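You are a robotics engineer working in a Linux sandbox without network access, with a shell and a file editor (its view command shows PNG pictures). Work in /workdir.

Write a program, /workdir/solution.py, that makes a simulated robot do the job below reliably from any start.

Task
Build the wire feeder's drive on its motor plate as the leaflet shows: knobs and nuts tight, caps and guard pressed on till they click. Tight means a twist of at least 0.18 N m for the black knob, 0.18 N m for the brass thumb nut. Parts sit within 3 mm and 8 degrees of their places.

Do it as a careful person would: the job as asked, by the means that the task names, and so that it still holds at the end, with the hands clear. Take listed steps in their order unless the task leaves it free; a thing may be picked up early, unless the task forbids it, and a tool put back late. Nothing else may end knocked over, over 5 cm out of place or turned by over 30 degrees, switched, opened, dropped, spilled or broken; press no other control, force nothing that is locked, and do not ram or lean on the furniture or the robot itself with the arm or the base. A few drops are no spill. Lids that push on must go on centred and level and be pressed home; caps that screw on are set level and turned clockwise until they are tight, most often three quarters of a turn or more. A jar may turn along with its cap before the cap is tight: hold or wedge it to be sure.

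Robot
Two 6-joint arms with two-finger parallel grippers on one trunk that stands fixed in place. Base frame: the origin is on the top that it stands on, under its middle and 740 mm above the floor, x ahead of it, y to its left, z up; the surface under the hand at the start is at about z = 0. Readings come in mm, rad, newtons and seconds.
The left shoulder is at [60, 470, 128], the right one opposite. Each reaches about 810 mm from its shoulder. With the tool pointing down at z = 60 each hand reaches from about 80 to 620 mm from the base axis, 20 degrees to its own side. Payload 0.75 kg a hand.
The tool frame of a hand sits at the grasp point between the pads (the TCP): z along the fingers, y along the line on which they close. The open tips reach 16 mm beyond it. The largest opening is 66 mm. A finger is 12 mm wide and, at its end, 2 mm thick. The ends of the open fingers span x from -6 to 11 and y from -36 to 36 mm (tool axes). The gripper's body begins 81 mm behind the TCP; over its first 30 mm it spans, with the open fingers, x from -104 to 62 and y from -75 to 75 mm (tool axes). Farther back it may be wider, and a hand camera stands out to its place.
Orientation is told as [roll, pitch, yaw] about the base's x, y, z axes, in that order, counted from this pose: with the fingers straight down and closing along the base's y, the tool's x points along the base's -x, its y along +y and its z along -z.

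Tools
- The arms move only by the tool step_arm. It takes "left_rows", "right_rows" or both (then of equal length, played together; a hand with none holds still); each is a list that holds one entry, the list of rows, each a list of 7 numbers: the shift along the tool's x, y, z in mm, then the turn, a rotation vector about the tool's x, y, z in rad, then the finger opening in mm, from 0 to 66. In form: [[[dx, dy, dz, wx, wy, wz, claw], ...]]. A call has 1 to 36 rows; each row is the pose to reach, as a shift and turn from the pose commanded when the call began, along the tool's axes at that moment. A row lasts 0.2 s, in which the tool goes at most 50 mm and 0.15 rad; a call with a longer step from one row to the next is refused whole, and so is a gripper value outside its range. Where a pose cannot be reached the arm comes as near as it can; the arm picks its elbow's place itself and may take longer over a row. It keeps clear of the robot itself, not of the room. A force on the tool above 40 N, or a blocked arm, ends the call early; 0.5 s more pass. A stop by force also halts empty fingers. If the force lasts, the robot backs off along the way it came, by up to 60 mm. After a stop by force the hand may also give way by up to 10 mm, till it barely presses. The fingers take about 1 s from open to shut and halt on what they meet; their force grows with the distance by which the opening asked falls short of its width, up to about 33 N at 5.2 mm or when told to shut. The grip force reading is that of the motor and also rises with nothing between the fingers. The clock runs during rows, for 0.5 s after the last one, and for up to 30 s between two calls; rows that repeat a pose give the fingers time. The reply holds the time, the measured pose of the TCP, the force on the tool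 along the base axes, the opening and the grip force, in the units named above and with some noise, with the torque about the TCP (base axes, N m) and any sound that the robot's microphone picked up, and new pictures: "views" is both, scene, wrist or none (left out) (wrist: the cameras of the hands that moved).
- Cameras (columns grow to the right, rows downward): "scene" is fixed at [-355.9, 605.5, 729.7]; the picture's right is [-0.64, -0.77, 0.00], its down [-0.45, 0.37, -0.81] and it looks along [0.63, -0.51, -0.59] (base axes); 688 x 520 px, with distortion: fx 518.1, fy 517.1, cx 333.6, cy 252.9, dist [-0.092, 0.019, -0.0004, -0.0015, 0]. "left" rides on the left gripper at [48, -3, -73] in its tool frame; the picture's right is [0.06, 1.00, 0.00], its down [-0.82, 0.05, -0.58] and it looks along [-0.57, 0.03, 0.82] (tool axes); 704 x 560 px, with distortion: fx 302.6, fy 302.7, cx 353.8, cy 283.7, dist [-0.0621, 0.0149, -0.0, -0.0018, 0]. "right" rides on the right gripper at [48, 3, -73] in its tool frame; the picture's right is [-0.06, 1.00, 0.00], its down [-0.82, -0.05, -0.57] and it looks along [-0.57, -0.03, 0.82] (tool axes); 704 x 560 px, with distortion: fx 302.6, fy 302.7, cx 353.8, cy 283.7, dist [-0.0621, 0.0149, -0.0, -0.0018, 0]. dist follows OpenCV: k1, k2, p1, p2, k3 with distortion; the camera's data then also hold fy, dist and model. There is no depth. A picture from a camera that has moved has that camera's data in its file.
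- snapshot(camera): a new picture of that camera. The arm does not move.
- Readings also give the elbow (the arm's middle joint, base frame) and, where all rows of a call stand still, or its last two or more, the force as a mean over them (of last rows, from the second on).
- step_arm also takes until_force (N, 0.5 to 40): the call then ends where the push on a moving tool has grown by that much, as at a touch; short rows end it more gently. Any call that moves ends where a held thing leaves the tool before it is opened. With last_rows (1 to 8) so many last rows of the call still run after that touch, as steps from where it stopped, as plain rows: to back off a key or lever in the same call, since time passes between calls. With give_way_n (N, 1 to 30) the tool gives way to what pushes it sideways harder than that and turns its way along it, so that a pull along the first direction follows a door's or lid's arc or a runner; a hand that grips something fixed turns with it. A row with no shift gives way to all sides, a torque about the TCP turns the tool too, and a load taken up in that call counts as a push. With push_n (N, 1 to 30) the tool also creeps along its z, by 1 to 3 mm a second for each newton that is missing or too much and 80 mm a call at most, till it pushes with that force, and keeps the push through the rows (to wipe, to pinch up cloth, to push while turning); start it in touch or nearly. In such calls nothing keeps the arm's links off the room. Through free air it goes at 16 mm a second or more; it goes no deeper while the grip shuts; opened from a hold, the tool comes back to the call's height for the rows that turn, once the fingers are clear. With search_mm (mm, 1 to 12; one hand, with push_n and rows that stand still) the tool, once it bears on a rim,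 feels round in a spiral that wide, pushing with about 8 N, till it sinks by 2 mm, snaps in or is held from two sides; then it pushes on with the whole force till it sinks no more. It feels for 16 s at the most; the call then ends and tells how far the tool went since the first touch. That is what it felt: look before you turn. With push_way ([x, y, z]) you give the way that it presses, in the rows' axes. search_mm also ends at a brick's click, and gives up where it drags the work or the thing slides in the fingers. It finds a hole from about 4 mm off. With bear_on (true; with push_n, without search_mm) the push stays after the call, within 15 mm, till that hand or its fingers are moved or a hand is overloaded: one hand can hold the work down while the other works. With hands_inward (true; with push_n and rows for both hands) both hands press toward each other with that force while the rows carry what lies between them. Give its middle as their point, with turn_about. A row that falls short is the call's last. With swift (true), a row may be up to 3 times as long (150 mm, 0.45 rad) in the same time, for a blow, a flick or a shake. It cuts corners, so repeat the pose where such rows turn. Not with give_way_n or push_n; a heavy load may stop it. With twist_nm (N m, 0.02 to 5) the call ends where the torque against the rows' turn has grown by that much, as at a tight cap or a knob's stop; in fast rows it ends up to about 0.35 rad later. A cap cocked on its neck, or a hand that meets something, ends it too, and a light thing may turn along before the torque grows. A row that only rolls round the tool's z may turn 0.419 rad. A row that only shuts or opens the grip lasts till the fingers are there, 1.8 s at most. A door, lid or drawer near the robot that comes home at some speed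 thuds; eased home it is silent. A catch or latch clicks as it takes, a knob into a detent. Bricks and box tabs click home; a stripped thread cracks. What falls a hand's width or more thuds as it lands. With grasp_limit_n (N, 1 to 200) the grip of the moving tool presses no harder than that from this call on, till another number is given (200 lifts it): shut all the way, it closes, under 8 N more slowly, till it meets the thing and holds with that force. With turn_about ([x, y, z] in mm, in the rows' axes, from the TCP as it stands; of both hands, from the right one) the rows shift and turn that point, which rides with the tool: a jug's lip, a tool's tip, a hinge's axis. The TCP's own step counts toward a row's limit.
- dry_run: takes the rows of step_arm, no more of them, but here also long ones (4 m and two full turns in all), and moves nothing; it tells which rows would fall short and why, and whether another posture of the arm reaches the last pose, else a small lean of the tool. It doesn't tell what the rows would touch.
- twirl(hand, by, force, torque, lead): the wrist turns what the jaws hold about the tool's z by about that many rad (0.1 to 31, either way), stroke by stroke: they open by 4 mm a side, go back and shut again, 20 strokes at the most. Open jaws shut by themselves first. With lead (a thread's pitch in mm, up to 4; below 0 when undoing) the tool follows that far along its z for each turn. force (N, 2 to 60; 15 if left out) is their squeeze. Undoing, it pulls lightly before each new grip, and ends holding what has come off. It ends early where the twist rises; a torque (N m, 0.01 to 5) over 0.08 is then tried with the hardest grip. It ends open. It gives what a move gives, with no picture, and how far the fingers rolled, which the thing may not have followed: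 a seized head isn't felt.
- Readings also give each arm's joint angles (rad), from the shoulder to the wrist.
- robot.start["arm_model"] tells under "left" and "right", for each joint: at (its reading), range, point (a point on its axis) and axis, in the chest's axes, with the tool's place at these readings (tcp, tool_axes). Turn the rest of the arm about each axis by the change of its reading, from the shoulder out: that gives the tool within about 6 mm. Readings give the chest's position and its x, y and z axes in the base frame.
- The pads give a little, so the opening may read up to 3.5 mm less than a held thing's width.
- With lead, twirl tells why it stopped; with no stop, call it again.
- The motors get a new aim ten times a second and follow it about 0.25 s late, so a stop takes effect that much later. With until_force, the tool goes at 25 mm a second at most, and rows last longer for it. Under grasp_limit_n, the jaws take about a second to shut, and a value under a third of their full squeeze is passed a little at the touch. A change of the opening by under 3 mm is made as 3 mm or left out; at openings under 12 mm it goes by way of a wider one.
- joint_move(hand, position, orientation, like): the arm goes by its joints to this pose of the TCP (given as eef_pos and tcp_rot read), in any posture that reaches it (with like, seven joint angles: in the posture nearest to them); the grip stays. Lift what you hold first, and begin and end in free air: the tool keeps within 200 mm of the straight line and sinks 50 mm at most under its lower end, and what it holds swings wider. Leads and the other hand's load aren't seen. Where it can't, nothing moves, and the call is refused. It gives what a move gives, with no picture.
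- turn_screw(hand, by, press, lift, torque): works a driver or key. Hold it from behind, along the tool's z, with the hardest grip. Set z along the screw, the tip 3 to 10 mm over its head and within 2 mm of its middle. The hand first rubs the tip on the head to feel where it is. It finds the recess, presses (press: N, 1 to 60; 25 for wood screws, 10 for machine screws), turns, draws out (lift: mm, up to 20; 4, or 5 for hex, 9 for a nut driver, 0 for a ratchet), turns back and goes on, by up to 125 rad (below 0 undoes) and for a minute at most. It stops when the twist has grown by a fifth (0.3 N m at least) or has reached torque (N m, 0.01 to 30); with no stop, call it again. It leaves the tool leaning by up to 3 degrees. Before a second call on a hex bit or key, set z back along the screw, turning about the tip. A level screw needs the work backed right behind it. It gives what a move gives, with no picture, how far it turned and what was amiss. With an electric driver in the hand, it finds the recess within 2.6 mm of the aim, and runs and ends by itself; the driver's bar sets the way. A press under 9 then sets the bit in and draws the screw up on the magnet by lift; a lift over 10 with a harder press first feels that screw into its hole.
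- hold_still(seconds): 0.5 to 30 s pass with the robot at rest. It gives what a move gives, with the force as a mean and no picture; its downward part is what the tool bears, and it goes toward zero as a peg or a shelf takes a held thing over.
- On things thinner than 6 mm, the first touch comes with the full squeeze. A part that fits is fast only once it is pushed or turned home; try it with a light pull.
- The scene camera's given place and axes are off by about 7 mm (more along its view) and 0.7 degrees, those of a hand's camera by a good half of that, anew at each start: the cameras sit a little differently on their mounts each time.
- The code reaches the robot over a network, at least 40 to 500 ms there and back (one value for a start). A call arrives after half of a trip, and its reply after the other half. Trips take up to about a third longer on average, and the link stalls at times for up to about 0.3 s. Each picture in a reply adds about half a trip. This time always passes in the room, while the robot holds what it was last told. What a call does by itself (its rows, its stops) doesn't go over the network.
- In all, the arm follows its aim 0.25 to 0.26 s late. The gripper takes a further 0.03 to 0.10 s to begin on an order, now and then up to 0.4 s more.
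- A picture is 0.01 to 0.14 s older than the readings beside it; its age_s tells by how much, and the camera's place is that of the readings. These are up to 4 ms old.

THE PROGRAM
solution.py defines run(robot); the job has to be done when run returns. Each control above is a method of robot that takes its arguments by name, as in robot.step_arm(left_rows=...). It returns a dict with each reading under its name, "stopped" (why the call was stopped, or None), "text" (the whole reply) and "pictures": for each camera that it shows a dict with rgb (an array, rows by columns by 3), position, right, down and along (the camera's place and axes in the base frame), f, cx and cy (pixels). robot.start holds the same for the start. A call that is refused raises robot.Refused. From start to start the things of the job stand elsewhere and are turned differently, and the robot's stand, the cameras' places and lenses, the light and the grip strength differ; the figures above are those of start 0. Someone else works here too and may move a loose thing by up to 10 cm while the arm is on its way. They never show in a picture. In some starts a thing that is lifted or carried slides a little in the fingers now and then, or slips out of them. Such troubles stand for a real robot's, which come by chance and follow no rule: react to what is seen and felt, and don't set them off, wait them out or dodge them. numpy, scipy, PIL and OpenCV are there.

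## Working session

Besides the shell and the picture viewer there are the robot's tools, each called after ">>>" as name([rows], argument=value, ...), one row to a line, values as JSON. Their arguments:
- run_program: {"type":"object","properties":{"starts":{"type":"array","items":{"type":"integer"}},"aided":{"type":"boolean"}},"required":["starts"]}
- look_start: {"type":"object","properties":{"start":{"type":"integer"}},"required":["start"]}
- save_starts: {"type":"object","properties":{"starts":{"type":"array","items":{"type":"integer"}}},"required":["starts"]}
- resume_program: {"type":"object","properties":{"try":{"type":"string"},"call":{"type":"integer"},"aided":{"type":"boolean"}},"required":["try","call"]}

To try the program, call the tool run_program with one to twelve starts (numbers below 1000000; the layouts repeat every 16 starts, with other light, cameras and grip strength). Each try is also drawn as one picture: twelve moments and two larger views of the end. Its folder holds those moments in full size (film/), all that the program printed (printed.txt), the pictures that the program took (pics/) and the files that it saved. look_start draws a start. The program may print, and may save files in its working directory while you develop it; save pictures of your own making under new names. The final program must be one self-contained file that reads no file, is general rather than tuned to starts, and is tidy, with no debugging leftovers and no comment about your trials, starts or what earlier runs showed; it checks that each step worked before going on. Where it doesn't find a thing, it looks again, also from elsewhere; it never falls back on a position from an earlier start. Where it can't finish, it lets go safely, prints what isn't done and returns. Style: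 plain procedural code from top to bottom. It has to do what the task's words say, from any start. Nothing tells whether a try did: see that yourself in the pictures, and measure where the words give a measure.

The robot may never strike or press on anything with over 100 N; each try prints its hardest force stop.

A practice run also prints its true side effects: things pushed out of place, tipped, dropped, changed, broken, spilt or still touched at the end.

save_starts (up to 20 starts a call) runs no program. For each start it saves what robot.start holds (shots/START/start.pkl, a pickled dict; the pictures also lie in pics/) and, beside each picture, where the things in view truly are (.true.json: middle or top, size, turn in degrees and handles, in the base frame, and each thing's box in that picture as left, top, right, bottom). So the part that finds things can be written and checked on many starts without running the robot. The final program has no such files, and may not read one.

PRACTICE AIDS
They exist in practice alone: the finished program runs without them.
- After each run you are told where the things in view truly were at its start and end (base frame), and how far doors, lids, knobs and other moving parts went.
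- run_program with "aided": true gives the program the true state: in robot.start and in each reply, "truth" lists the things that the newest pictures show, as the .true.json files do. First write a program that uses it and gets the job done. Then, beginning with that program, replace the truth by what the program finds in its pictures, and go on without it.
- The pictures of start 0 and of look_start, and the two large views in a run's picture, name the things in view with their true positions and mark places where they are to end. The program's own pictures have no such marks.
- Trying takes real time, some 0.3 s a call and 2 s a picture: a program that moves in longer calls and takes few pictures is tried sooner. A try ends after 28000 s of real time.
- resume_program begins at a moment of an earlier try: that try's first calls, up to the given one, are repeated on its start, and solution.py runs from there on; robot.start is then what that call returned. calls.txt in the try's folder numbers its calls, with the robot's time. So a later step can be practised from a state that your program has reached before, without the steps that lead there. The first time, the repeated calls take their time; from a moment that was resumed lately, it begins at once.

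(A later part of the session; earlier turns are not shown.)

```bash
cd /workdir; wc -l src/*.py; cat build.sh; cat resume.sh; cat src/70_seat.py
```

```text
   179 src/10_geometry.py
    69 src/20_shapes.py
   112 src/22_parts.py
   156 src/30_edges.py
   246 src/40_arm.py
    70 src/45_colours.py
   146 src/50_calibrate.py
   187 src/55_find.py
    83 src/60_handle.py
    76 src/62_stock.py
   183 src/65_pick.py
   159 src/70_seat.py
    90 src/72_fasten.py
   115 src/75_plan.py
   236 src/78_stray.py
   178 src/90_main.py
  2285 total
#!/bin/bash
# usage: build.sh [dev [main.py]]
cd /workdir
if [ "$1" = dev ]; then
  if [ -n "$2" ]; then cat $(ls src/[0-8]*.py) $2 dev/harness.py > solution.py; else cat src/[0-9]*.py dev/harness.py > solution.py; fi
else cat src/[0-9]*.py | grep -v '# dev$' > solution.py; fi
python3 -m py_compile solution.py && rm -rf __pycache__
#!/bin/bash
# usage: resume.sh RUN CALL main.py : embeds the last dumped state at or before CALL
cd /workdir && python3 - "$@" <<'PY'
import sys,glob,pickle,base64,zlib
run,call,main=(sys.argv[1:4]+['src/90_main.py'])[:3]
LOG,N=pickle.load(open(glob.glob(f'runs/*{run}*')[-1]+'/log.pkl','rb'))
off=([a[1] for n,a,k in N if a[0]=='offset'] or [0])[0]
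S=[(n-1+off,a[1]) for n,a,k in N if a[0]=='state']
print('states at',[n for n,_ in S])
n,state=[s for s in S if s[0]<=int(call)][-1]
open('dev/_main.py','w').write((open('src/90_main.py').read() if main!='src/90_main.py' else '')+open(main).read()+'\nimport base64, pickle, zlib\nSTATE = pickle.loads(zlib.decompress(base64.b64decode(%r)))\nOFFSET = %d\n'%(base64.b64encode(zlib.compress(pickle.dumps(state))),n))
print('resume at call',n)
PY
./build.sh dev dev/_main.py


# ---------------------------------------------------------------- putting a part in its place on the plate

def assembly(job, but=None):
    """The plate with the parts on it, as (shape, pose in the plate's frame)."""
    return [(PLATE, np.eye(4))] + [(part["kind"]["shape"], part["place"]) for part in job["mounted"] if part is not but]


def see_plate(job, view, blockers):
    """The plate's pose as this view shows it, and the fit's support."""
    shape, camera = join_shapes(assembly(job)), camera_of(view)
    guess = inverse(camera) @ job["plate"]
    start, _ = shift_shape(view, shape, guess, lattice(4, 4, 2, 1.0), blockers)
    place, support, _ = fit_shape(view, shape, guess, [2, 2, 1.5, .008, .008, .008], (4, 3, 2, 1.5, 1.5), blockers, start)
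    say('  plate', twist_of(inverse(guess) @ place) * (1, 1, 1, 57.3, 57.3, 57.3), support)  # dev
    return camera @ place, support


def seat_options(job, hand, seat, grasp):
    """The (rating, pose on the plate) with which this hand can bring a part so held to its seat, best first."""
    kind, things = seat["kind"], fixtures(job)
    options = []
    for yaw in np.arange(0, 2 * np.pi - 0.01, kind["period"] if kind["keyed"] else np.radians(10)):
        place = seat["place"] @ flat(0, 0, 0, yaw)
        rating = rate(hand, job["plate"] @ place @ grasp, kind["width"] + 6, things, 5.0)
        if rating is not None:
            options.append((rating, place))
    return sorted(options, key=lambda option: -option[0])


def hover_height(job, hand, place):
    """How far over its seat the held part has room on all sides."""
    things, held = assembly(job), hand["held"]
    for height in np.arange(6, 70, 2.0):
        tool = raised(place, height) @ inverse(held["place"])
        if clearance(hand_bodies(tool, held["width"], held), things, 4) > 3.5:
            break
    return height + 3


def sight_seat(job, hand, place):
    """From one picture: the tool's pose with the held part on its seat, and how far the part is from there.

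    Both are None if the part doesn't show in the fingers.
    """
    view, held = look(hand), hand["held"]
    if not (holding(hand) and see_held(view)):
        return None, None
    seen = inverse(camera_seat(hand, hand["flaws"])) @ held["place"]
    plate, _ = see_plate(job, view, fingers_in(view, 1.5) + [(held["kind"]["shape"], seen, 1.5)])
    offset = inverse(plate @ place) @ tool_now(hand) @ held["place"]
    say('  offset', twist_of(offset) * (1, 1, 1, 57.3, 57.3, 57.3))  # dev
    if not held["kind"]["keyed"]:
        place, offset = place @ flat(0, 0, 0, yaw_of(offset)), flat(0, 0, 0, -yaw_of(offset)) @ offset
    return plate @ place @ inverse(held["place"]), offset


def touch_down(hand, tool, force=7.0):
    """Lowers the hand straight to this pose's height and a little past it, till it bears on something."""
    here = tool_now(hand)
    glide(hand, raised(here, tool[2, 3] - here[2, 3] - 4), 3.0, rest=2, until_force=force)
    say('  down', tool_now(hand)[:3, 3] - tool[:3, 3], read(hand, 'contact_force'))  # dev
    return tool_now(hand)[2, 3] - tool[2, 3]


def relax(hand):
    """Lets the arm give way till it no longer strains at what it holds, so that it won't jump when it lets go."""
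    send(hand, still(7), give_way_n=1.0)


def feel_in(hand, height):
    """Pushes the held part on, and feels round for the hole if the tool doesn't get down to this height."""
    send(hand, still(10), push_n=6.0)
    if tool_now(hand)[2, 3] > height and holding(hand):
        send(hand, still(3), push_n=10.0, search_mm=3.0)
    relax(hand)


def insert(job, hand, place):
    """Brings the held part onto its seat, as far as it goes without turning or pressing.

    Returns the tool's pose with the part all the way home, or None.
    """
    held = hand["held"]
    kind, height = held["kind"], hover_height(job, hand, place)
    tool = job["plate"] @ place @ inverse(held["place"])
    offset = (inverse(job["plate"] @ place) @ tool_now(hand) @ held["place"])[:3, 3]
    if kind in THREADED + PRESSED and np.linalg.norm(offset[:2]) < 3 and offset[2] < kind["start"] + 2.0:
        return raised(tool_now(hand), -offset[2])
    if not (travel(job, hand, raised(tool, height + 14)) and glide(hand, raised(tool, height + 2), 5.0)):
        return None
    for _ in range(4):
        tool, _ = sight_seat(job, hand, place)
        if tool is None or not well_held(held) or rate(hand, tool, kind["width"], fixtures(job), 1.0) is None:
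            return None
        if not (settle(hand, raised(tool, height), 0.55, 6, carry(held["place"], kind["ends"])) and holding(hand)):
            return None
        say('  lined', tool_now(hand)[:3, 3] - tool[:3, 3])  # dev
        if touch_down(hand, tool) > kind["start"] + 1.2 and holding(hand):
            feel_in(hand, tool[2, 3] + kind["start"] + 1.2)
            say('  felt', tool_now(hand)[:3, 3] - tool[:3, 3], read(hand, 'contact_force'))  # dev
        if kind in THREADED and holding(hand) and tool_now(hand)[2, 3] - tool[2, 3] < kind["start"] + 2.0:
            return tool
        tool, offset = sight_seat(job, hand, place)
        if tool is None:
            return None
        misses = carry(offset, kind["ends"]) - kind["ends"]
        if misses[:, 2].max() < kind["start"] + 2.0 and np.abs(misses[:, :2]).max() < 2.2:
            if kind is ARM and abs(yaw_of(offset)) > 0.006:
                roll(hand, yaw_of(offset), 0.02)
            return tool
        if not glide(hand, raised(tool_now(hand), height + 4 - offset[2, 3]), 5.0):
            return None
    return None


def let_go(job, hand, width):
    """Opens the fingers as far as there is room, and draws them back."""
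    hand["held"], tool = None, tool_now(hand)
    set_claw(hand, widest_opening(width, tool, obstacles(job)))
    if side_miss(hand, tool, [(0, 0, 16)]) > 2.5:
        say('  jumped', tool_now(hand)[:3, 3] - tool[:3, 3])  # dev
        glide(hand, drawn_back(tool, 3))
    glide(hand, drawn_back(tool, 40), 7.0, rest=0)


def examine(job, view, seat):
    """What the view shows at this seat: the part's pose in the plate's frame, or None if it isn't there."""
    kind, back = seat["kind"], inverse(camera_of(view))
    others = dict(job, mounted=[other for other in job["mounted"] if other is not seat])
    plate, _ = see_plate(others, view, fingers_in(view, 1.5) + [(kind["shape"], back @ job["plate"] @ seat["place"], 3.0)])
    blockers = fingers_in(view, 1.5) + [(join_shapes(assembly(others)), back @ plate, -0.7)]
    guess = back @ plate @ seat["place"]
    yaws = [0] if not kind["period"] else np.arange(-0.12, 0.13, 0.04) if kind["keyed"] else np.arange(0, kind["period"], 0.15)
    doubt = [0.5, 0.5, 1.0, 0.02, 0.02, 0.05 if kind["period"] else 0.001]

    def best_fit(places, shifts):
        start, _ = max((shift_shape(view, kind["shape"], place, shifts, blockers) for place in places), key=lambda found: found[1])
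        return fit_shape(view, kind["shape"], start, doubt, (4, 3, 2, 1.5, 1.5), blockers)

    turned = [guess @ flat(0, 0, 0, yaw) for yaw in yaws]
    cocked = [guess @ pose((0, 0, 5), tilt) for tilt in np.vstack([circle(0.13, 0, corners=8), circle(0.26, 0, corners=12)])]
    fits = [best_fit(turned, lattice(2.1, 2.1, 0.7, 0.7)), best_fit(turned, lattice(1, 1, 8, 1.0) + (0, 0, 10)),
            best_fit(cocked, lattice(3, 3, 4, 1.0))]
    place, support, _ = fits[np.argmax([fit[1] for fit in fits] + np.array([0.08, 0, -0.07]))]
    say('  examine', kind['name'], *[(twist_of(inverse(guess) @ f[0]) * (1, 1, 1, 57.3, 57.3, 57.3)).round(1).tolist() + [round(f[1], 2)] for f in fits])  # dev
    return inverse(back @ plate) @ place if shows_well(kind, support) else None


def at_home(seat, place):
    """Whether a part at this pose on the plate sits as it should; None is no part."""
    if place is None:
        return False
    kind, offset = seat["kind"], inverse(seat["place"]) @ place
    turned = yaw_of(offset) * kind["keyed"]
    if kind is ARM and not -0.06 < -turned * seat["side"] < 0.02:
        return False
    return np.linalg.norm(offset[:2, 3]) < 2.6 and offset[2, 3] < 2.5 and tilt_of(offset) < 0.1 and abs(turned) < 0.11
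```

```bash
cd /workdir; cat src/40_arm.py; cat src/90_main.py
```

```text
# ---------------------------------------------------------------- the arms

UPPER_ARM, FOREARM, WRIST = 305.9, 300.0, 200.0
LOWEST_JOINTS = np.array([-2.95, -1.55, 0.25, -2.9, 0.05, -2.95])
HIGHEST_JOINTS = np.array([2.95, 1.37, 2.82, 2.9, 2.14, 2.95])
DOWN = pose(rotation=np.diag([-1.0, 1.0, -1.0]))
MIRROR = np.diag([1.0, -1.0, 1.0, 1.0])
OPEN = 66.0

# How far each flaw of an arm may go: joint zeros, sag, lean of the base, link lengths, the camera's seat.
FLAW_DOUBT = np.r_[[0.045] * 6, [0.015] * 3, [0.012] * 2, [2.0] * 2, [3.5] * 3, [0.006] * 3]
NO_FLAWS = np.zeros(len(FLAW_DOUBT))
# A fine move starts this far from its goal, so that friction always holds the joints on the same side.
RUN_IN = np.array([0.007, -0.012, -0.014, -0.012, 0.016, 0.010])


def new_hand(robot, name, last_seen):
    hand = dict(robot=robot, name=name, side=1 if name == "left" else -1, reading=robot.start,
                claw=OPEN, flaws=NO_FLAWS, held=None, backed=np.zeros(6), heard="", last_seen=last_seen)
    hand["shoulder"] = np.array([60.0, 470.0 * hand["side"], 128.0])
    hand["mount"] = inverse(read_tool(hand)) @ given_camera(robot.start["pictures"][name])
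    return hand


def read(hand, name):
    return hand["reading"][hand["name"] + "_" + name]


def read_tool(hand):
    return pose(read(hand, "eef_pos"), Rotation.from_euler("xyz", read(hand, "tcp_rot")).as_matrix()) @ DOWN


def given_camera(picture):
    left, _, right = np.linalg.svd(np.array([picture["right"], picture["down"], picture["along"]], float).T)
    return pose(picture["position"], left @ right)


def hinge(axis, angle, length=0.0):
    """A turn about y (axis 1) or z (axis 2), followed by a step along the new z."""
    c, s = np.cos(angle), np.sin(angle)
    if axis == 1:
        return np.array([[c, 0, s, s * length], [0, 1, 0, 0], [-s, 0, c, c * length], [0, 0, 0, 1]])
    return np.array([[c, -s, 0, 0], [s, c, 0, 0], [0, 0, 1, length], [0, 0, 0, 1]])


def tool_at(hand, joints, flaws=NO_FLAWS):
    """The tool's pose at these joint angles; with no flaws, the pose that the robot reads."""
    upper, fore, wrist = np.sin(np.cumsum(joints[[1, 2, 4]]))
    angles = joints + flaws[:6]
    angles[[1, 2, 4]] += flaws[6:9] * (0.75 * upper + 0.45 * fore + 0.1 * wrist - 0.8, fore + 0.25 * wrist - 1, wrist)
    return (pose(hand["shoulder"], (*flaws[9:11], 0)) @ hinge(2, angles[0]) @ hinge(1, angles[1], UPPER_ARM + flaws[11])
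            @ hinge(1, angles[2], FOREARM + flaws[12]) @ hinge(2, angles[3]) @ hinge(1, angles[4])
            @ hinge(2, angles[5], WRIST))


def plain_joints(hand, tool):
    x, y, z = tool[:3, 3] - WRIST * tool[:3, 2] - hand["shoulder"]
    bend = np.arccos(np.clip((x * x + y * y + z * z - UPPER_ARM ** 2 - FOREARM ** 2) / (2 * UPPER_ARM * FOREARM), -1, 1))
    lean = np.arctan2(np.hypot(x, y), z) - np.arctan2(FOREARM * np.sin(bend), UPPER_ARM + FOREARM * np.cos(bend))
    waist = np.arctan2(y, x)
    rest = (hinge(2, waist) @ hinge(1, lean + bend))[:3, :3].T @ tool[:3, :3]
    return np.array([waist, lean, bend, np.arctan2(rest[1, 2], rest[0, 2]), np.arccos(np.clip(rest[2, 2], -1, 1)),
                     np.arctan2(rest[2, 1], -rest[2, 0])])


def joints_now(hand):
    return plain_joints(hand, read_tool(hand))


def joints_for(hand, tool):
    """The joint readings at which the tool truly has this pose."""
    wanted = joints = plain_joints(hand, tool)
    for _ in range(3):
        joints = wrap(joints + wrap(wanted - plain_joints(hand, tool_at(hand, joints, hand["flaws"]))))
    return joints


def tool_now(hand):
    return tool_at(hand, joints_now(hand), hand["flaws"])


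def camera_seat(hand, flaws):
    """The camera's pose in the tool's frame."""
    return pose(flaws[13:16]) @ hand["mount"] @ pose(rotation=flaws[16:19])


def joint_room(hand, tool):
    """How far (rad) the joints stay from their ends at this pose; below 0 it is out of reach."""
    joints = joints_for(hand, tool)
    return min((joints - LOWEST_JOINTS).min(), (HIGHEST_JOINTS - joints).min())


def upright(x, y, z, yaw=0.0, pitch=0.0, roll=0.0):
    """A tool pose with the fingers down; a pitch below 0 points them ahead."""
    return flat(x, y, z, yaw) @ pose(rotation=(0, pitch, 0)) @ pose(rotation=(roll, 0, 0)) @ DOWN


def raised(frame, height):
    return pose((0, 0, height)) @ frame


def between(start, goal, count):
    """So many poses in even steps from one pose to another."""
    change = twist_of(inverse(start) @ goal)
    return [start @ pose(share * change[:3], share * change[3:]) for share in np.arange(1, count + 1) / count]


def aim_for(hand, joints):
    """The pose to ask for to get these joint readings: joints that back off have to be led by their slack."""
    reach = np.hypot(*(tool_at(hand, joints)[:2, 3] - hand["shoulder"][:2]))
    slack = np.sign(RUN_IN) * (0.007, 0.032 * min(reach / 500, 1), 0.013, 0.006, 0.004, 0.006)
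    return tool_at(hand, joints + hand["backed"] * slack)


def send(hand, rows, **options):
    """Plays these rows (shift and turn) with the hand's opening. False if something stopped them."""
    rows = [[*map(float, row), float(hand["claw"])] for row in rows]
    hand["reading"] = hand["robot"].step_arm(**{hand["name"] + "_rows": [rows]}, **options)
    hand["heard"] += str(hand["reading"].get("heard", ""))
    return not hand["reading"]["stopped"]


def still(count=1):
    return np.zeros((count, 6))


def play(hand, path, rest=0, **options):
    """Runs the arm through these joint readings, and waits for so many rows at the last."""
    joints = joints_now(hand)
    aims = [aim_for(hand, joints)]
    for before, after in zip([joints, *path], path):
        hand["backed"] = np.clip(hand["backed"] + np.sign(RUN_IN) * wrap(after - before) / 0.004, 0, 1)
        aim = aim_for(hand, after)
        step = twist_of(inverse(aims[-1]) @ aim)
        aims += between(aims[-1], aim, 1 + int(max(np.linalg.norm(step[:3]) / 49.5, np.linalg.norm(step[3:]) / 0.149)))
    aims += aims[-1:] * rest
    return all(send(hand, [twist_of(inverse(aims[first]) @ aim) for aim in aims[first + 1:first + 37]], **options)
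               for first in range(0, len(aims) - 1, 36))


def arc(hand, start, goal, speed):
    """Joint readings on the way between two; the tool swings round the shoulder and eases in and out."""
    ends = [hinge(2, -joints[0]) @ pose(-hand["shoulder"]) @ tool_at(hand, joints * (1, 1, 1, 1, 1, 0))
            for joints in (start, goal)]
    change, swing = turn_of(inverse(ends[0]) @ ends[1]), goal - start
    length = np.linalg.norm(ends[1][:3, 3] - ends[0][:3, 3]) + abs(swing[0]) * max(abs(end[0, 3]) for end in ends)
    angle = np.linalg.norm(change) + abs(swing[0] - swing[5]) + 0.5 * abs(swing[0])
    count = int(np.ceil(1.3 * max(length / speed, angle / 0.135, 0.5)))
    even = np.arange(1, count + 1) / count
    return [plain_joints(hand, pose(hand["shoulder"]) @ hinge(2, start[0] + share * swing[0])
                         @ pose((1 - share) * ends[0][:3, 3] + share * ends[1][:3, 3], ends[0][:3, :3] @ turn(share * change))
                         @ hinge(2, start[5] + share * swing[5])) for share in even - 0.045 * np.sin(2 * np.pi * even)]


def joints_within(hand, tool):
    """The joint readings that come nearest to this true pose."""
    def miss(joints):
        return twist_of(inverse(tool) @ tool_at(hand, joints, hand["flaws"])) * (1, 1, 1, 150, 150, 150)

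    joints, ends = joints_for(hand, tool), (LOWEST_JOINTS - 0.05, HIGHEST_JOINTS + 0.05)
    if (joints == np.clip(joints, *ends)).all() and np.linalg.norm(miss(joints)) < 2:
        return joints
    return least_squares(miss, np.clip(plain_joints(hand, tool), LOWEST_JOINTS, HIGHEST_JOINTS), bounds=ends, max_nfev=15).x


def go(hand, tool, speed=42.0, rest=0):
    """Brings the tool to about this true pose. False if something stopped it."""
    return play(hand, arc(hand, joints_now(hand), joints_within(hand, tool), speed), rest)


def glide(hand, tool, step=2.5, rest=1, **options):
    """Moves the tool slowly and straight to this true pose. False if something stopped it."""
    ends = read_tool(hand), tool_at(hand, joints_within(hand, tool))
    change = twist_of(inverse(ends[0]) @ ends[1])
    count = 1 + int(max(np.linalg.norm(change[:3]), 100 * np.linalg.norm(change[3:])) / step)
    return play(hand, [plain_joints(hand, place) for place in between(*ends, count)], rest, **options)


def side_miss(hand, tool, points):
    """How far these points of the tool's frame are, at worst, beside where they would be with the tool at this pose."""
    return np.linalg.norm((carry(tool_now(hand), points) - carry(tool, points))[:, :2], axis=1).max()


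def settle(hand, tool, within, tries, points=((0, 0, 16),)):
    """Brings the tool to this true pose, from a little above, until the points are within so many mm of their places."""
    goal, strain = joints_within(hand, tool), np.linalg.norm(read(hand, "contact_force"))
    for attempt in range(tries):
        if side_miss(hand, tool, points) < within * (1 + 0.15 * attempt) and abs(tool_now(hand)[2, 3] - tool[2, 3]) < 2.5:
            break
        path = arc(hand, joints_now(hand), goal + RUN_IN, 25.0) + [goal + share * RUN_IN for share in (1, 0.7, 0.45, 0.2, 0)]
        if not play(hand, path, rest=1) or np.linalg.norm(read(hand, "contact_force")) > strain + 11:
            return False
    return True


def set_claw(hand, width, **options):
    hand["claw"] = float(np.clip(width, 0, OPEN))
    send(hand, still(), **options)
    return read(hand, "width")


def finger_places(tool, width):
    return [tool @ flip @ pose((0, width / 2, 0)) for flip in (np.eye(4), MIRROR)]


def arm_bodies(hand, joints):
    """The upper arm and the forearm, as (shape, pose)."""
    upper = pose(hand["shoulder"]) @ hinge(2, joints[0]) @ hinge(1, joints[1])
    return [(LIMB, upper), (LIMB, upper @ hinge(1, 0, UPPER_ARM) @ hinge(1, joints[2]) @ pose((0, 0, -45)))]


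def look(hand):
    """A picture from the hand's camera, with the readings that belong to it."""
    send(hand, still(), views="wrist")
    return view_of(hand, hand["reading"]["pictures"][hand["name"]])


def view_of(hand, picture):
    view = dict(picture, hand=hand, joints=joints_now(hand), width=read(hand, "width"))
    prepare_edges(view)
    return view


def camera_of(view, flaws=None):
    hand = view["hand"]
    flaws = hand["flaws"] if flaws is None else flaws
    return tool_at(hand, view["joints"], flaws) @ camera_seat(hand, flaws)


def fingers_in(view, margin=0.7):
    """The fingers, as blockers of the view."""
    tool = inverse(camera_seat(view["hand"], view["hand"]["flaws"]))
    return [(FINGER, place, margin) for place in finger_places(tool, view["width"])]


def aiming(hand, target, distance, attitude, row=130):
    """The tool pose, turned as attitude, from which the camera sees the target that far off and in that row."""
    seat = camera_seat(hand, hand["flaws"])
    spot = carry(seat, distance * unit((0, (row - 280) / 300, 1)))
    return pose(np.asarray(target, float) - attitude[:3, :3] @ spot, attitude[:3, :3])


def drawn_back(tool, distance):
    return tool @ pose((0, 0, -distance))


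# ---------------------------------------------------------------- the job

def prepare(job):
    """Finds the plate, learns the arms' flaws from it and takes stock of the table. True if that worked."""
    hands = list(job["hands"].values())
    for hand in hands:
        note_sighting(job, view_of(hand, hand["reading"]["pictures"][hand["name"]]))
    calibrate(job)
    for hand in hands:
        stow(hand)
    for hand in hands[::-1]:
        if find_plate(job, hand):
            break
        stow(hand)
    else:
        return False
    for hand in (hand, *(other for other in hands if other is not hand)):
        learnt = learn_arm(job, hand) or learn_arm(job, hand)
        stow(hand)
        if not learnt:
            return False
    views = list(survey(job, STATIONS))
    job["leaflet"] = spot_leaflet(views)
    for view in views:
        take_stock(job, view)
    say(twist_of(job['plate']), [surplus(job, k) for k in KINDS])  # dev
    clear_doubts(job, KINDS)
    say([surplus(job, k) for k in KINDS])  # dev
    return True


def look_at_seat(job, seat):
    """The pose on the plate of the part at this seat as a fresh picture shows it, or None."""
    view = view_spot(job, carry(job["plate"] @ seat["place"], (0, 0, seat["kind"]["height"])), 135.0)
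    return examine(job, view, seat) if view else None


def note_mounted(job, seat, place):
    if seat["kind"] is ARM or seat["kind"] is KNOB:
        seat["place"] = flat(*seat["place"][:3, 3], yaw_of(place))
    job["mounted"].append(seat)


def follow_arm(job, seat):
    """Moves the seat of a pressure roll or cap to where its arm's pin stands."""
    arm = next(part for part in job["mounted"] if part["kind"] is ARM and part["side"] == seat["side"])
    seat["place"] = flat(*carry(arm["place"], (ARM_LENGTH, 0, 0))[:2], seat["place"][2, 3])


def fetch(job, seat, ways):
    """Takes a part for this seat and returns the hand and the pose on the plate to bring it to.

    Returns None if it missed, or if the part first had to be set down within better reach.
    """
    kind = seat["kind"]
    parts = sorted((part for part in job["loose"] if part["kind"] is kind), key=lambda part: -part["merit"])
    parts = sorted(parts[:len(parts) - surplus(job, kind)], key=lambda part: -seat["side"] * part["place"][1, 3])
    parts = [part for part in parts if on_plate(part["place"])] or parts
    for part in parts:
        plan = plan_direct(job, part, ways)
        if plan:
            _, hand, grasp, place = plan
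            say('direct', hand['name'], plan[0], max(w[0] for w in ways))  # dev
            return (hand, place) if pick(job, hand, part, grasp) else None
    hand, grasp = plan_pick(job, parts[0])
    say('shift', hand and hand['name'])  # dev
    if hand is None:
        strike(job, parts[0])
        rescue(job, parts[0], ways)
    elif pick(job, hand, parts[0], grasp):
        place = put_down(job, hand, ways)
        if place is not None and tilt_of(place) < 0.14:
            job["loose"].append(dict(kind=kind, place=flat(*place[:2, 3], 0, yaw_of(place)), merit=1.0, clarity=0.0))
    return None


def install(job, seat, ways, hand, place):
    """Puts the held part in its seat and makes it fast. True once that was felt or heard, and seen."""
    kind = seat["kind"]
    hand["heard"] = ""
    tool = insert(job, hand, place)
    if tool is None or not holding(hand):
        say('not inserted')  # dev
        put_down(job, hand, ways)
        return False
    fast = fasten(job, hand, kind, tool)
    job["last_seen"][kind["name"]] = tool[:3, 3] * (1, 1, 0)
    place = examine(job, look(hand), seat)
    for _ in range(2):
        place = place if at_home(seat, place) else look_at_seat(job, seat)
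    say('mounted?', kind['name'], fast, at_home(seat, place))  # dev
    if fast and at_home(seat, place):
        note_mounted(job, seat, place)
    return fast and at_home(seat, place)


def mount(job, seat):
    """Tries till a part sits in this seat as it should. False if it can't be found or won't go in."""
    kind = seat["kind"]
    if kind in (PRESSURE_ROLL, CAP):
        follow_arm(job, seat)
    for _ in range(24):
        ways = ways_to_seat(job, seat)
        if not ways or any(hand["held"] for hand in job["hands"].values()):
            return False
        clear_doubts(job, (kind,))
        if surplus(job, kind) >= 0:
            fetched = fetch(job, seat, ways)
            if fetched and install(job, seat, ways, *fetched):
                return True
            continue
        part, job["mishap"] = search(job, seat), True
        if part is None:
            return False
        offset = inverse(job["plate"] @ seat["place"]) @ part["place"]
        in_seat = np.linalg.norm(offset[:2, 3]) < 6 and tilt_of(offset) < 0.3
        place = look_at_seat(job, seat) if in_seat and kind not in THREADED + PRESSED else None
        if at_home(seat, place):
            note_mounted(job, seat, place)
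            return True
        if in_seat or on_table(part["place"]):
            job["loose"].append(part)
        else:
            rescue(job, part, ways)
    return False


def check_guides(job):
    """Makes sure that the guides, which nothing holds down, are still in their pockets, and puts them back if not."""
    for seat in [seat for seat in job["mounted"] if seat["kind"] in GUIDES]:
        if not any(at_home(seat, look_at_seat(job, seat)) for _ in range(4)):
            job["mounted"] = [other for other in job["mounted"] if other is not seat]
            job["last_seen"][seat["kind"]["name"]] = carry(job["plate"], seat["place"][:3, 3]) * (1, 1, 0)
            mount(job, seat)


def build(job, seats):
    """Follows the leaflet as far as that works."""
    dump(job)  # dev
    for seat in seats:
        if any(seat is other for other in job['mounted']): continue  # dev
        job["mishap"] = False
        if not mount(job, seat):
            return
        if job["mishap"] or seat is seats[-1]:
            check_guides(job)
        dump(job)  # dev


def finish(job):
    """Sets down whatever is still held and takes the hands clear."""
    for hand in job["hands"].values():
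        put_down(job, hand, [])
        if holding(hand):
            touch_down(hand, raised(tool_now(hand), -lowest(hand_bodies(tool_now(hand), OPEN, hand["held"]))), 5.0)
            let_go(job, hand, hand["held"]["width"])
        park(job, hand)


def new_job(robot):
    last_seen = {}
    return dict(hands={name: new_hand(robot, name, last_seen) for name in ("left", "right")}, last_seen=last_seen,
                sightings=[], plate=np.eye(4), leaflet=None, loose=[], mounted=[], viewpoints=[], missed=[], mishap=False)


def run(robot):
    job, seats = new_job(robot), sum(leaflet_steps(), [])
    seats[:len(job['mounted'])] = job['mounted']  # dev
    try:
        if prepare(job):
            build(job, seats)
    except robot.Refused as refusal:
        print("A move was refused:", refusal)
    finish(job)
    undone = [seat["kind"]["name"] for seat in seats if not any(seat is other for other in job["mounted"])]
    print("Not done: " + ", ".join(undone) if undone else "The drive is built.")
```

```bash
cd /workdir; cat src/60_handle.py src/62_stock.py src/65_pick.py
```

```text
# ---------------------------------------------------------------- moving among the things

def obstacles(job, but=None):
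    return fixtures(job) + [(part["kind"]["shape"], part["place"]) for part in job["loose"] if part is not but]


def hand_bodies(tool, width, held=None):
    """The hand and what it holds, as (shape, pose)."""
    bodies = [(PALM, tool), *((FINGER, place) for place in finger_places(tool, width))]
    return bodies + ([(held["kind"]["shape"], tool @ held["place"])] if held else [])


def lowest(bodies):
    return min(carry(place, shape["corners"])[:, 2].min() for shape, place in bodies)


def travel(job, hand, goal, rest=0):
    """Takes the hand up, over everything that stands in the way, and down to this pose."""
    here, things = tool_now(hand), obstacles(job)
    width = hand["held"]["width"] if hand["held"] else hand["claw"]

    def legs(stations, speed):
        ends = [joints_within(hand, tool) for tool in stations]
        return [arc(hand, start, end, speed) for start, end in zip(ends, ends[1:]) if np.abs(end - start).max() > 0.002]

    def room(stations):
        gap = 20.0
        for joints in sum(legs(stations, 30.0), [joints_within(hand, stations[0])]):
            gap = clearance(hand_bodies(tool_at(hand, joints, hand["flaws"]), width, hand["held"]), things, gap)
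        return gap

    best = None
    for height in np.arange(max(85, min(here[2, 3], goal[2, 3])), 330, 15):
        start, end = (raised(tool, max(0, height - tool[2, 3])) for tool in (here, goal))
        detour = pose((290, 270 * hand["side"], height), end[:3, :3])
        for stations in ([start, end], [start, detour, end]):
            gap = room(stations)
            if best is None or gap > best[0] + 0.5:
                best = gap, stations
        if best[0] > 19:
            break
    return play(hand, [joints for leg in legs([here, *best[1], goal], 42.0) for joints in leg + leg[-1:]], rest)


def back_off(hand, distance):
    return glide(hand, drawn_back(tool_now(hand), distance), 7.0, rest=0)


def park(job, hand):
    hand["claw"] = hand["claw"] if hand["held"] else OPEN
    home = upright(330, 450 * hand["side"], 200)
    return np.linalg.norm(tool_now(hand)[:3, 3] - home[:3, 3]) < 30 or travel(job, hand, home)


def grasp_on(kind, yaw, pitch=0.0, roll=0.0):
    """The tool's pose in the part's frame, with the fingertips at its grip."""
    return pose(kind["grip"]) @ upright(0, 0, 0, yaw, pitch, roll) @ pose((-kind["bite"], 0, -16))


def skew(pinch, place, yaw):
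    """By what angle the fingers of a hand at this yaw miss the sides that the pinch takes on a part at this pose."""
    return np.arccos(min(np.linalg.norm(flat(0, 0, 0, yaw)[:3, 1] @ place[:3, :3] * pinch["axes"]), 1))


def grasp_yaws(kind):
    return [yaw for yaw in np.radians(np.arange(0, 360, 10)) if skew(kind, np.eye(4), yaw) < 0.01]


def ease(hand, tool):
    """How comfortably the arm takes this pose and one a little above it; below 0 it can't."""
    return min(joint_room(hand, tool), joint_room(hand, raised(tool, 40)) + 0.05)


def rate(hand, tool, width, things, wanted):
    """How good a grasping pose is: room for the fingers first, then comfort. None if it is out of the question."""
    comfort, joints, mast = ease(hand, tool), joints_for(hand, tool), [(MAST, np.eye(4))]
    if (comfort < 0.08 or lowest([(PALM, tool)]) < 4 or clearance([(PALM, tool)], mast, 3.0) < 3
            or clearance(arm_bodies(hand, joints)[1:], mast, 0.0) < -8):
        return None
    gap = clearance(hand_bodies(tool, width), things, wanted)
    return None if gap < -3 else gap - wanted + min(comfort, 0.5) - 0.15 * abs(joints[5])


# ---------------------------------------------------------------- keeping track of the loose parts

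def clear_way(job, hand):
    """Gets the other hand out of this one's way."""
    for other in job["hands"].values():
        if other is not hand:
            park(job, other)


def strike(job, part):
    job["loose"] = [other for other in job["loose"] if other is not part]


def view_spot(job, target, distance, slant=-0.1):
    """A picture of this spot from a side that hasn't been tried, or None if no hand gets there."""
    things, options = obstacles(job), []
    for hand in job["hands"].values():
        for yaw in np.radians(np.arange(0, 360, 30)):
            for pitch in (0.0, -0.3, -0.6, 0.25):
                tool = aiming(hand, target, distance, upright(0, 0, 0, yaw, pitch), row=170)
                rating = None if hand["held"] or tool[2, 3] < 70 else rate(hand, tool, OPEN, things, 15.0)
                if rating is None:
                    continue
                camera = tool @ camera_seat(hand, hand["flaws"])
                back = inverse(camera)
                hidden = blocked(carry(back, target + circle(25, 0, corners=8)),
                                 [(shape, back @ place, 2.0) for shape, place in fixtures(job)]).mean()
                known = sum(max(0, 1 - np.linalg.norm(camera[:3, 3] - eye) / 150) for eye in job["viewpoints"][-12:])
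                way = np.linalg.norm(tool[:3, 3] - tool_now(hand)[:3, 3]) / 1000
                options.append((rating - 4 * hidden - known - way - 0.8 * abs(pitch - slant), hand, tool))
    if not options:
        return None
    _, hand, tool = max(options, key=lambda option: option[0])
    clear_way(job, hand)
    hand["claw"] = OPEN
    travel(job, hand, tool, rest=1)
    view = look(hand)
    job["viewpoints"].append(camera_of(view)[:3, 3])
    return view


def look_at(job, target, distance=170.0):
    """Takes stock round this spot. Returns the parts that show there."""
    view = view_spot(job, target, distance)
    found = take_stock(job, view) if view else []
    say('look_at', view and view['hand']['name'], target, [(p['kind']['name'], middle_of(p)[:2].round().tolist(), round(p['merit'], 2)) for p in found if np.linalg.norm(middle_of(p) - target) < 60])  # dev
    return found


def look_again(job, part):
    """Replaces a record by what a close look at its spot shows."""
    part["clarity"] = 0.0
    found = look_at(job, middle_of(part))
    strike(job, part)
    for other in found:
        other["checked"] = other["clarity"] > 1.2 or same_spot(part, other)


def surplus(job, kind):
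    """How many more parts of this kind are on record than the leaflet calls for."""
    held = [hand["held"] for hand in job["hands"].values() if hand["held"]]
    return (sum(part["kind"] is kind for part in job["loose"] + job["mounted"] + held)
            - sum(seat["kind"] is kind for step in leaflet_steps() for seat in step))


def clear_doubts(job, kinds):
    """Looks closely at each record of these kinds that is weak, or of a kind that was counted too often."""
    for _ in range(14):
        missing = any(surplus(job, kind) < 0 for kind in kinds)
        doubtful = [part for part in job["loose"] if part["kind"] in kinds and not part.get("checked") and
                    (surplus(job, part["kind"]) > 0 or part["merit"] < (0.75 if missing else 0.5))]
        if not doubtful:
            return
        look_again(job, min(doubtful, key=lambda part: part["merit"]))


# ---------------------------------------------------------------- picking a part up and putting it down

def misses_near(job, tool):
    """How often a grasp at about this pose has failed."""
    return sum((np.abs(twist_of(inverse(other) @ tool)) < (6, 15, 6, 0.3, 0.3, 0.3)).all() for other in job["missed"])


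def rate_pick(job, hand, part, grasp):
    """How good this grasp on a loose part is, or None."""
    tool = part["place"] @ grasp
    rating = rate(hand, tool, part["kind"]["width"] + 10, obstacles(job, but=part), 7.0)
    return None if rating is None else rating - 3 * misses_near(job, tool)


def pick_options(job, hand, part, leans=((0, 0),)):
    """The (rating, grasp) with which this hand can take the part, best first."""
    options = []
    for yaw in grasp_yaws(part["kind"]):
        for pitch, roll in leans:
            grasp = grasp_on(part["kind"], yaw, pitch, roll)
            rating = rate_pick(job, hand, part, grasp)
            if rating is not None:
                options.append((rating - abs(pitch) - 3 * abs(roll), grasp))
    return sorted(options, key=lambda option: -option[0])


def nearest_twin(place, kind, like):
    """The pose that looks the same as place and is turned most nearly as like."""
    yaw = yaw_of(inverse(place) @ like)
    return place @ flat(0, 0, 0, yaw - wrap(yaw, kind["period"]) if kind["period"] else yaw)


def gripped(pinch, place):
    """How a part at this pose (tool frame) lies once the fingers have shut on it."""
    rotation = place[:3, :3] @ turn(np.cross(unit(place[1, :3] * pinch["axes"]), place[1, :3]))
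    return pose(carry(place, pinch["grip"]) * (1, 0, 1), rotation) @ pose(-pinch["grip"])


def holding(hand):
    """Whether the part is still between the fingers; if not, it is struck from the hand."""
    if hand["held"] and read(hand, "width") < hand["held"]["width"] - 5:
        say('LOST', hand['held']['kind']['name'], tool_now(hand)[:3, 3])  # dev
        hand["last_seen"][hand["held"]["kind"]["name"]] = tool_now(hand)[:3, 3] * (1, 1, 0)
        hand["held"] = None
    return hand["held"] is not None


def widest_opening(width, tool, things):
    """An opening round a part of that width that keeps the fingers off its neighbours."""
    return next((width + spare for spare in (18, 14, 10) if clearance(hand_bodies(tool, width + spare), things, 5) > 4),
                width + 7)


def on_plate(place):
    return place[2, 3] > 30


def on_table(place):
    """Whether a part at this pose stands upright on the table."""
    return place[2, 3] < 7 and tilt_of(place) < 0.14


def shows_well(kind, support):
    """Whether so much support for its edges proves a part; teeth give little."""
    return support > (0.25 if kind is GEAR else 0.38)


def locate(job, view, kind, place):
    """The pose of a part that is near this one, or None; and the fit's support."""
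    if on_table(place):
        seen = fit_loose(study(job, view), kind, place)
        return seen["place"] if seen["merit"] > 0.3 or shows_well(kind, seen["support"]) else None, seen["support"]
    back, span = inverse(camera_of(view)), 2 if tilt_of(place) < 0.3 else 4
    blockers = fingers_in(view, 2.0) + [(join_shapes(assembly(job)), back @ job["plate"], -0.7)]
    start, _ = shift_shape(view, kind["shape"], back @ place, lattice(span, span, span, 1.0), blockers)
    doubt = [2, 2, 2, 0.03, 0.03, 0.001 if not kind["period"] else 0.15 if tilt_of(place) < 0.3 else 0.03]
    seen, support, _ = fit_shape(view, kind["shape"], start, doubt, (4, 3, 2, 1.5, 1.5), blockers)
    return inverse(back) @ seen if shows_well(kind, support) else None, support


def clear_of(kind, place, tool, gap):
    """The tool's pose, drawn back till the fingertips are that far from a part at this pose."""
    return drawn_back(tool, gap + 16 - carry(inverse(tool) @ place, kind["shape"]["corners"])[:, 2].min())


def close_on(job, hand, kind, pinch, place, tool):
    """Brings the open fingers round the part, checks by eye that they stand right, and shuts them."""
    first, stance = place, pose(-carry(place, pinch["grip"])) @ tool

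    def aim(place):
        return flat(*carry(place, pinch["grip"]), yaw_of(place @ inverse(first))) @ stance

    above = clear_of(kind, place, tool, 8)
    if not (glide(hand, above, 10.0) and settle(hand, above, 2.0, 2)):
        return False
    if pinch is not kind or on_plate(place):
        seen, _ = locate(job, look(hand), kind, place)
        place = place if seen is None else seen
        say('  above', (inverse(first) @ place)[:3, 3], seen is not None)  # dev
        if not settle(hand, clear_of(kind, place, aim(place), 5), 1.0, 4):
            return False
    if not glide(hand, aim(place), 5.0, until_force=10.0) and np.linalg.norm((tool_now(hand) - aim(place))[:3, 3]) > 6:
        return False
    for leeway in (1.0, 1.0, 1.3, 1.8):
        seen, support = locate(job, look(hand), kind, place)
        if seen is None and pinch is kind:
            break
        place = place if seen is None else seen
        miss = (inverse(tool_now(hand)) @ aim(place))[:3, 3]
        say('  at grip', miss, support)  # dev
        if (np.abs(miss) < leeway * np.array([2.0, 3.0, 2.6])).all():
            width = set_claw(hand, 0, grasp_limit_n=200) + 1.5
            say('  width', width, pinch['width'])  # dev
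            if width > 6 and abs(width - pinch["width"]) < (3.5 if pinch is kind else 5 if on_plate(place) else 20):
                hand["held"] = dict(kind=kind, width=kind["width"] if pinch is kind else width, support=support,
                                    place=gripped(pinch, inverse(tool_now(hand)) @ place))
            break
        if not settle(hand, aim(place), 1.2, 3):
            break
    return hand["held"] is not None


def pick(job, hand, part, grasp):
    """Looks at an upright part from near by and takes it. False if it wasn't as expected or the fingers missed it."""
    kind = part["kind"]
    place = levelled(part["place"] @ pose(kind["grip"])) @ pose(-kind["grip"])
    clear_way(job, hand)
    job["last_seen"][kind["name"]] = middle_of(part) * (1, 1, 0)
    hand["claw"] = opening = widest_opening(kind["width"], place @ grasp, obstacles(job, but=part))
    if not travel(job, hand, clear_of(kind, place, place @ grasp, 45), rest=1):
        return False
    if not on_plate(place):
        part["clarity"] = 0.0
        again = [other for other in take_stock(job, look(hand)) if other["kind"] is kind and same_spot(part, other)]
        say('pick', kind['name'], hand['name'], middle_of(part), [(middle_of(p), round(p['merit'], 2)) for p in again])  # dev
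        strike(job, part)
        if not again:
            return False
        part, before, place = again[0], place, levelled(nearest_twin(again[0]["place"], kind, place))
        if kind["keyed"] and abs(yaw_of(inverse(before) @ place)) > 0.3:
            return False
        if clearance(hand_bodies(place @ grasp, opening), obstacles(job, but=part), 1) < -2:
            return False
    close_on(job, hand, kind, kind, place, place @ grasp)
    strike(job, part)
    if not hand["held"]:
        job["missed"].append(place @ grasp)
        set_claw(hand, opening)
        back_off(hand, 40)
    return hand["held"] is not None


def see_held(view):
    """Fits the held part in the picture and notes how it lies in the hand. False if it can't be made out."""
    hand, tips = view["hand"], pose((0, 0, 16))
    held, blockers = hand["held"], fingers_in(view)
    kind = held["kind"]
    shape = join_shapes([(kind["shape"], inverse(tips) @ held["place"])])
    guess = inverse(camera_seat(hand, hand["flaws"])) @ tips
    doubt = np.array([1.0, 0.25, 1.0, 0.008, 0.03, 0.03 if kind["period"] else 0.004])
    place, support, _ = fit_shape(view, shape, guess, doubt, (3, 2, 1.5, 1.5), blockers)
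    say('  held', (twist_of(inverse(guess) @ place) * (1, 1, 1, 57.3, 57.3, 57.3)).round(1).tolist(), support, held['support'])  # dev
    if support < 0.9 * held["support"]:
        yaws = np.arange(-0.4, 0.41, 0.1) if kind["period"] and kind["axes"].sum() > 1 else [0.0]
        starts = [shift_shape(view, shape, guess @ pose(rotation=(0, pitch, 0)) @ flat(0, 0, 0, yaw), lattice(8, 0, 10, 1.0),
                              blockers, 3.0) for pitch in np.arange(-0.7, 0.71, 0.1) for yaw in yaws]
        slid = max((fit_shape(view, shape, start, 2.5 * doubt, (6, 4, 3, 2, 1.5, 1.5), blockers)
                    for start, _ in sorted(starts, key=lambda found: -found[1])[:4]), key=lambda fit: fit[1])
        say('  slid?', (twist_of(inverse(guess) @ slid[0]) * (1, 1, 1, 57.3, 57.3, 57.3)).round(1).tolist(), slid[1], 'SLID' * int(slid[1] > 1.25 * support))  # dev
        if slid[1] > 1.25 * support:
            place, support, _ = slid
    known = support > 0.55 * held["support"]
    if known:
        held["place"] = tips @ inverse(guess) @ place @ inverse(tips) @ held["place"]
    return known


def well_held(held):
    """Whether the part lies in the fingers squarely and deeply enough to be put in its seat."""
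    x, _, z = carry(held["place"], held["kind"]["grip"]) - (0, 0, 16)
    return tilt_of(held["place"] @ DOWN) < (0.1 if held["kind"] in THREADED else 0.25) and -4 < x < 6.5 and abs(z) < 5
```

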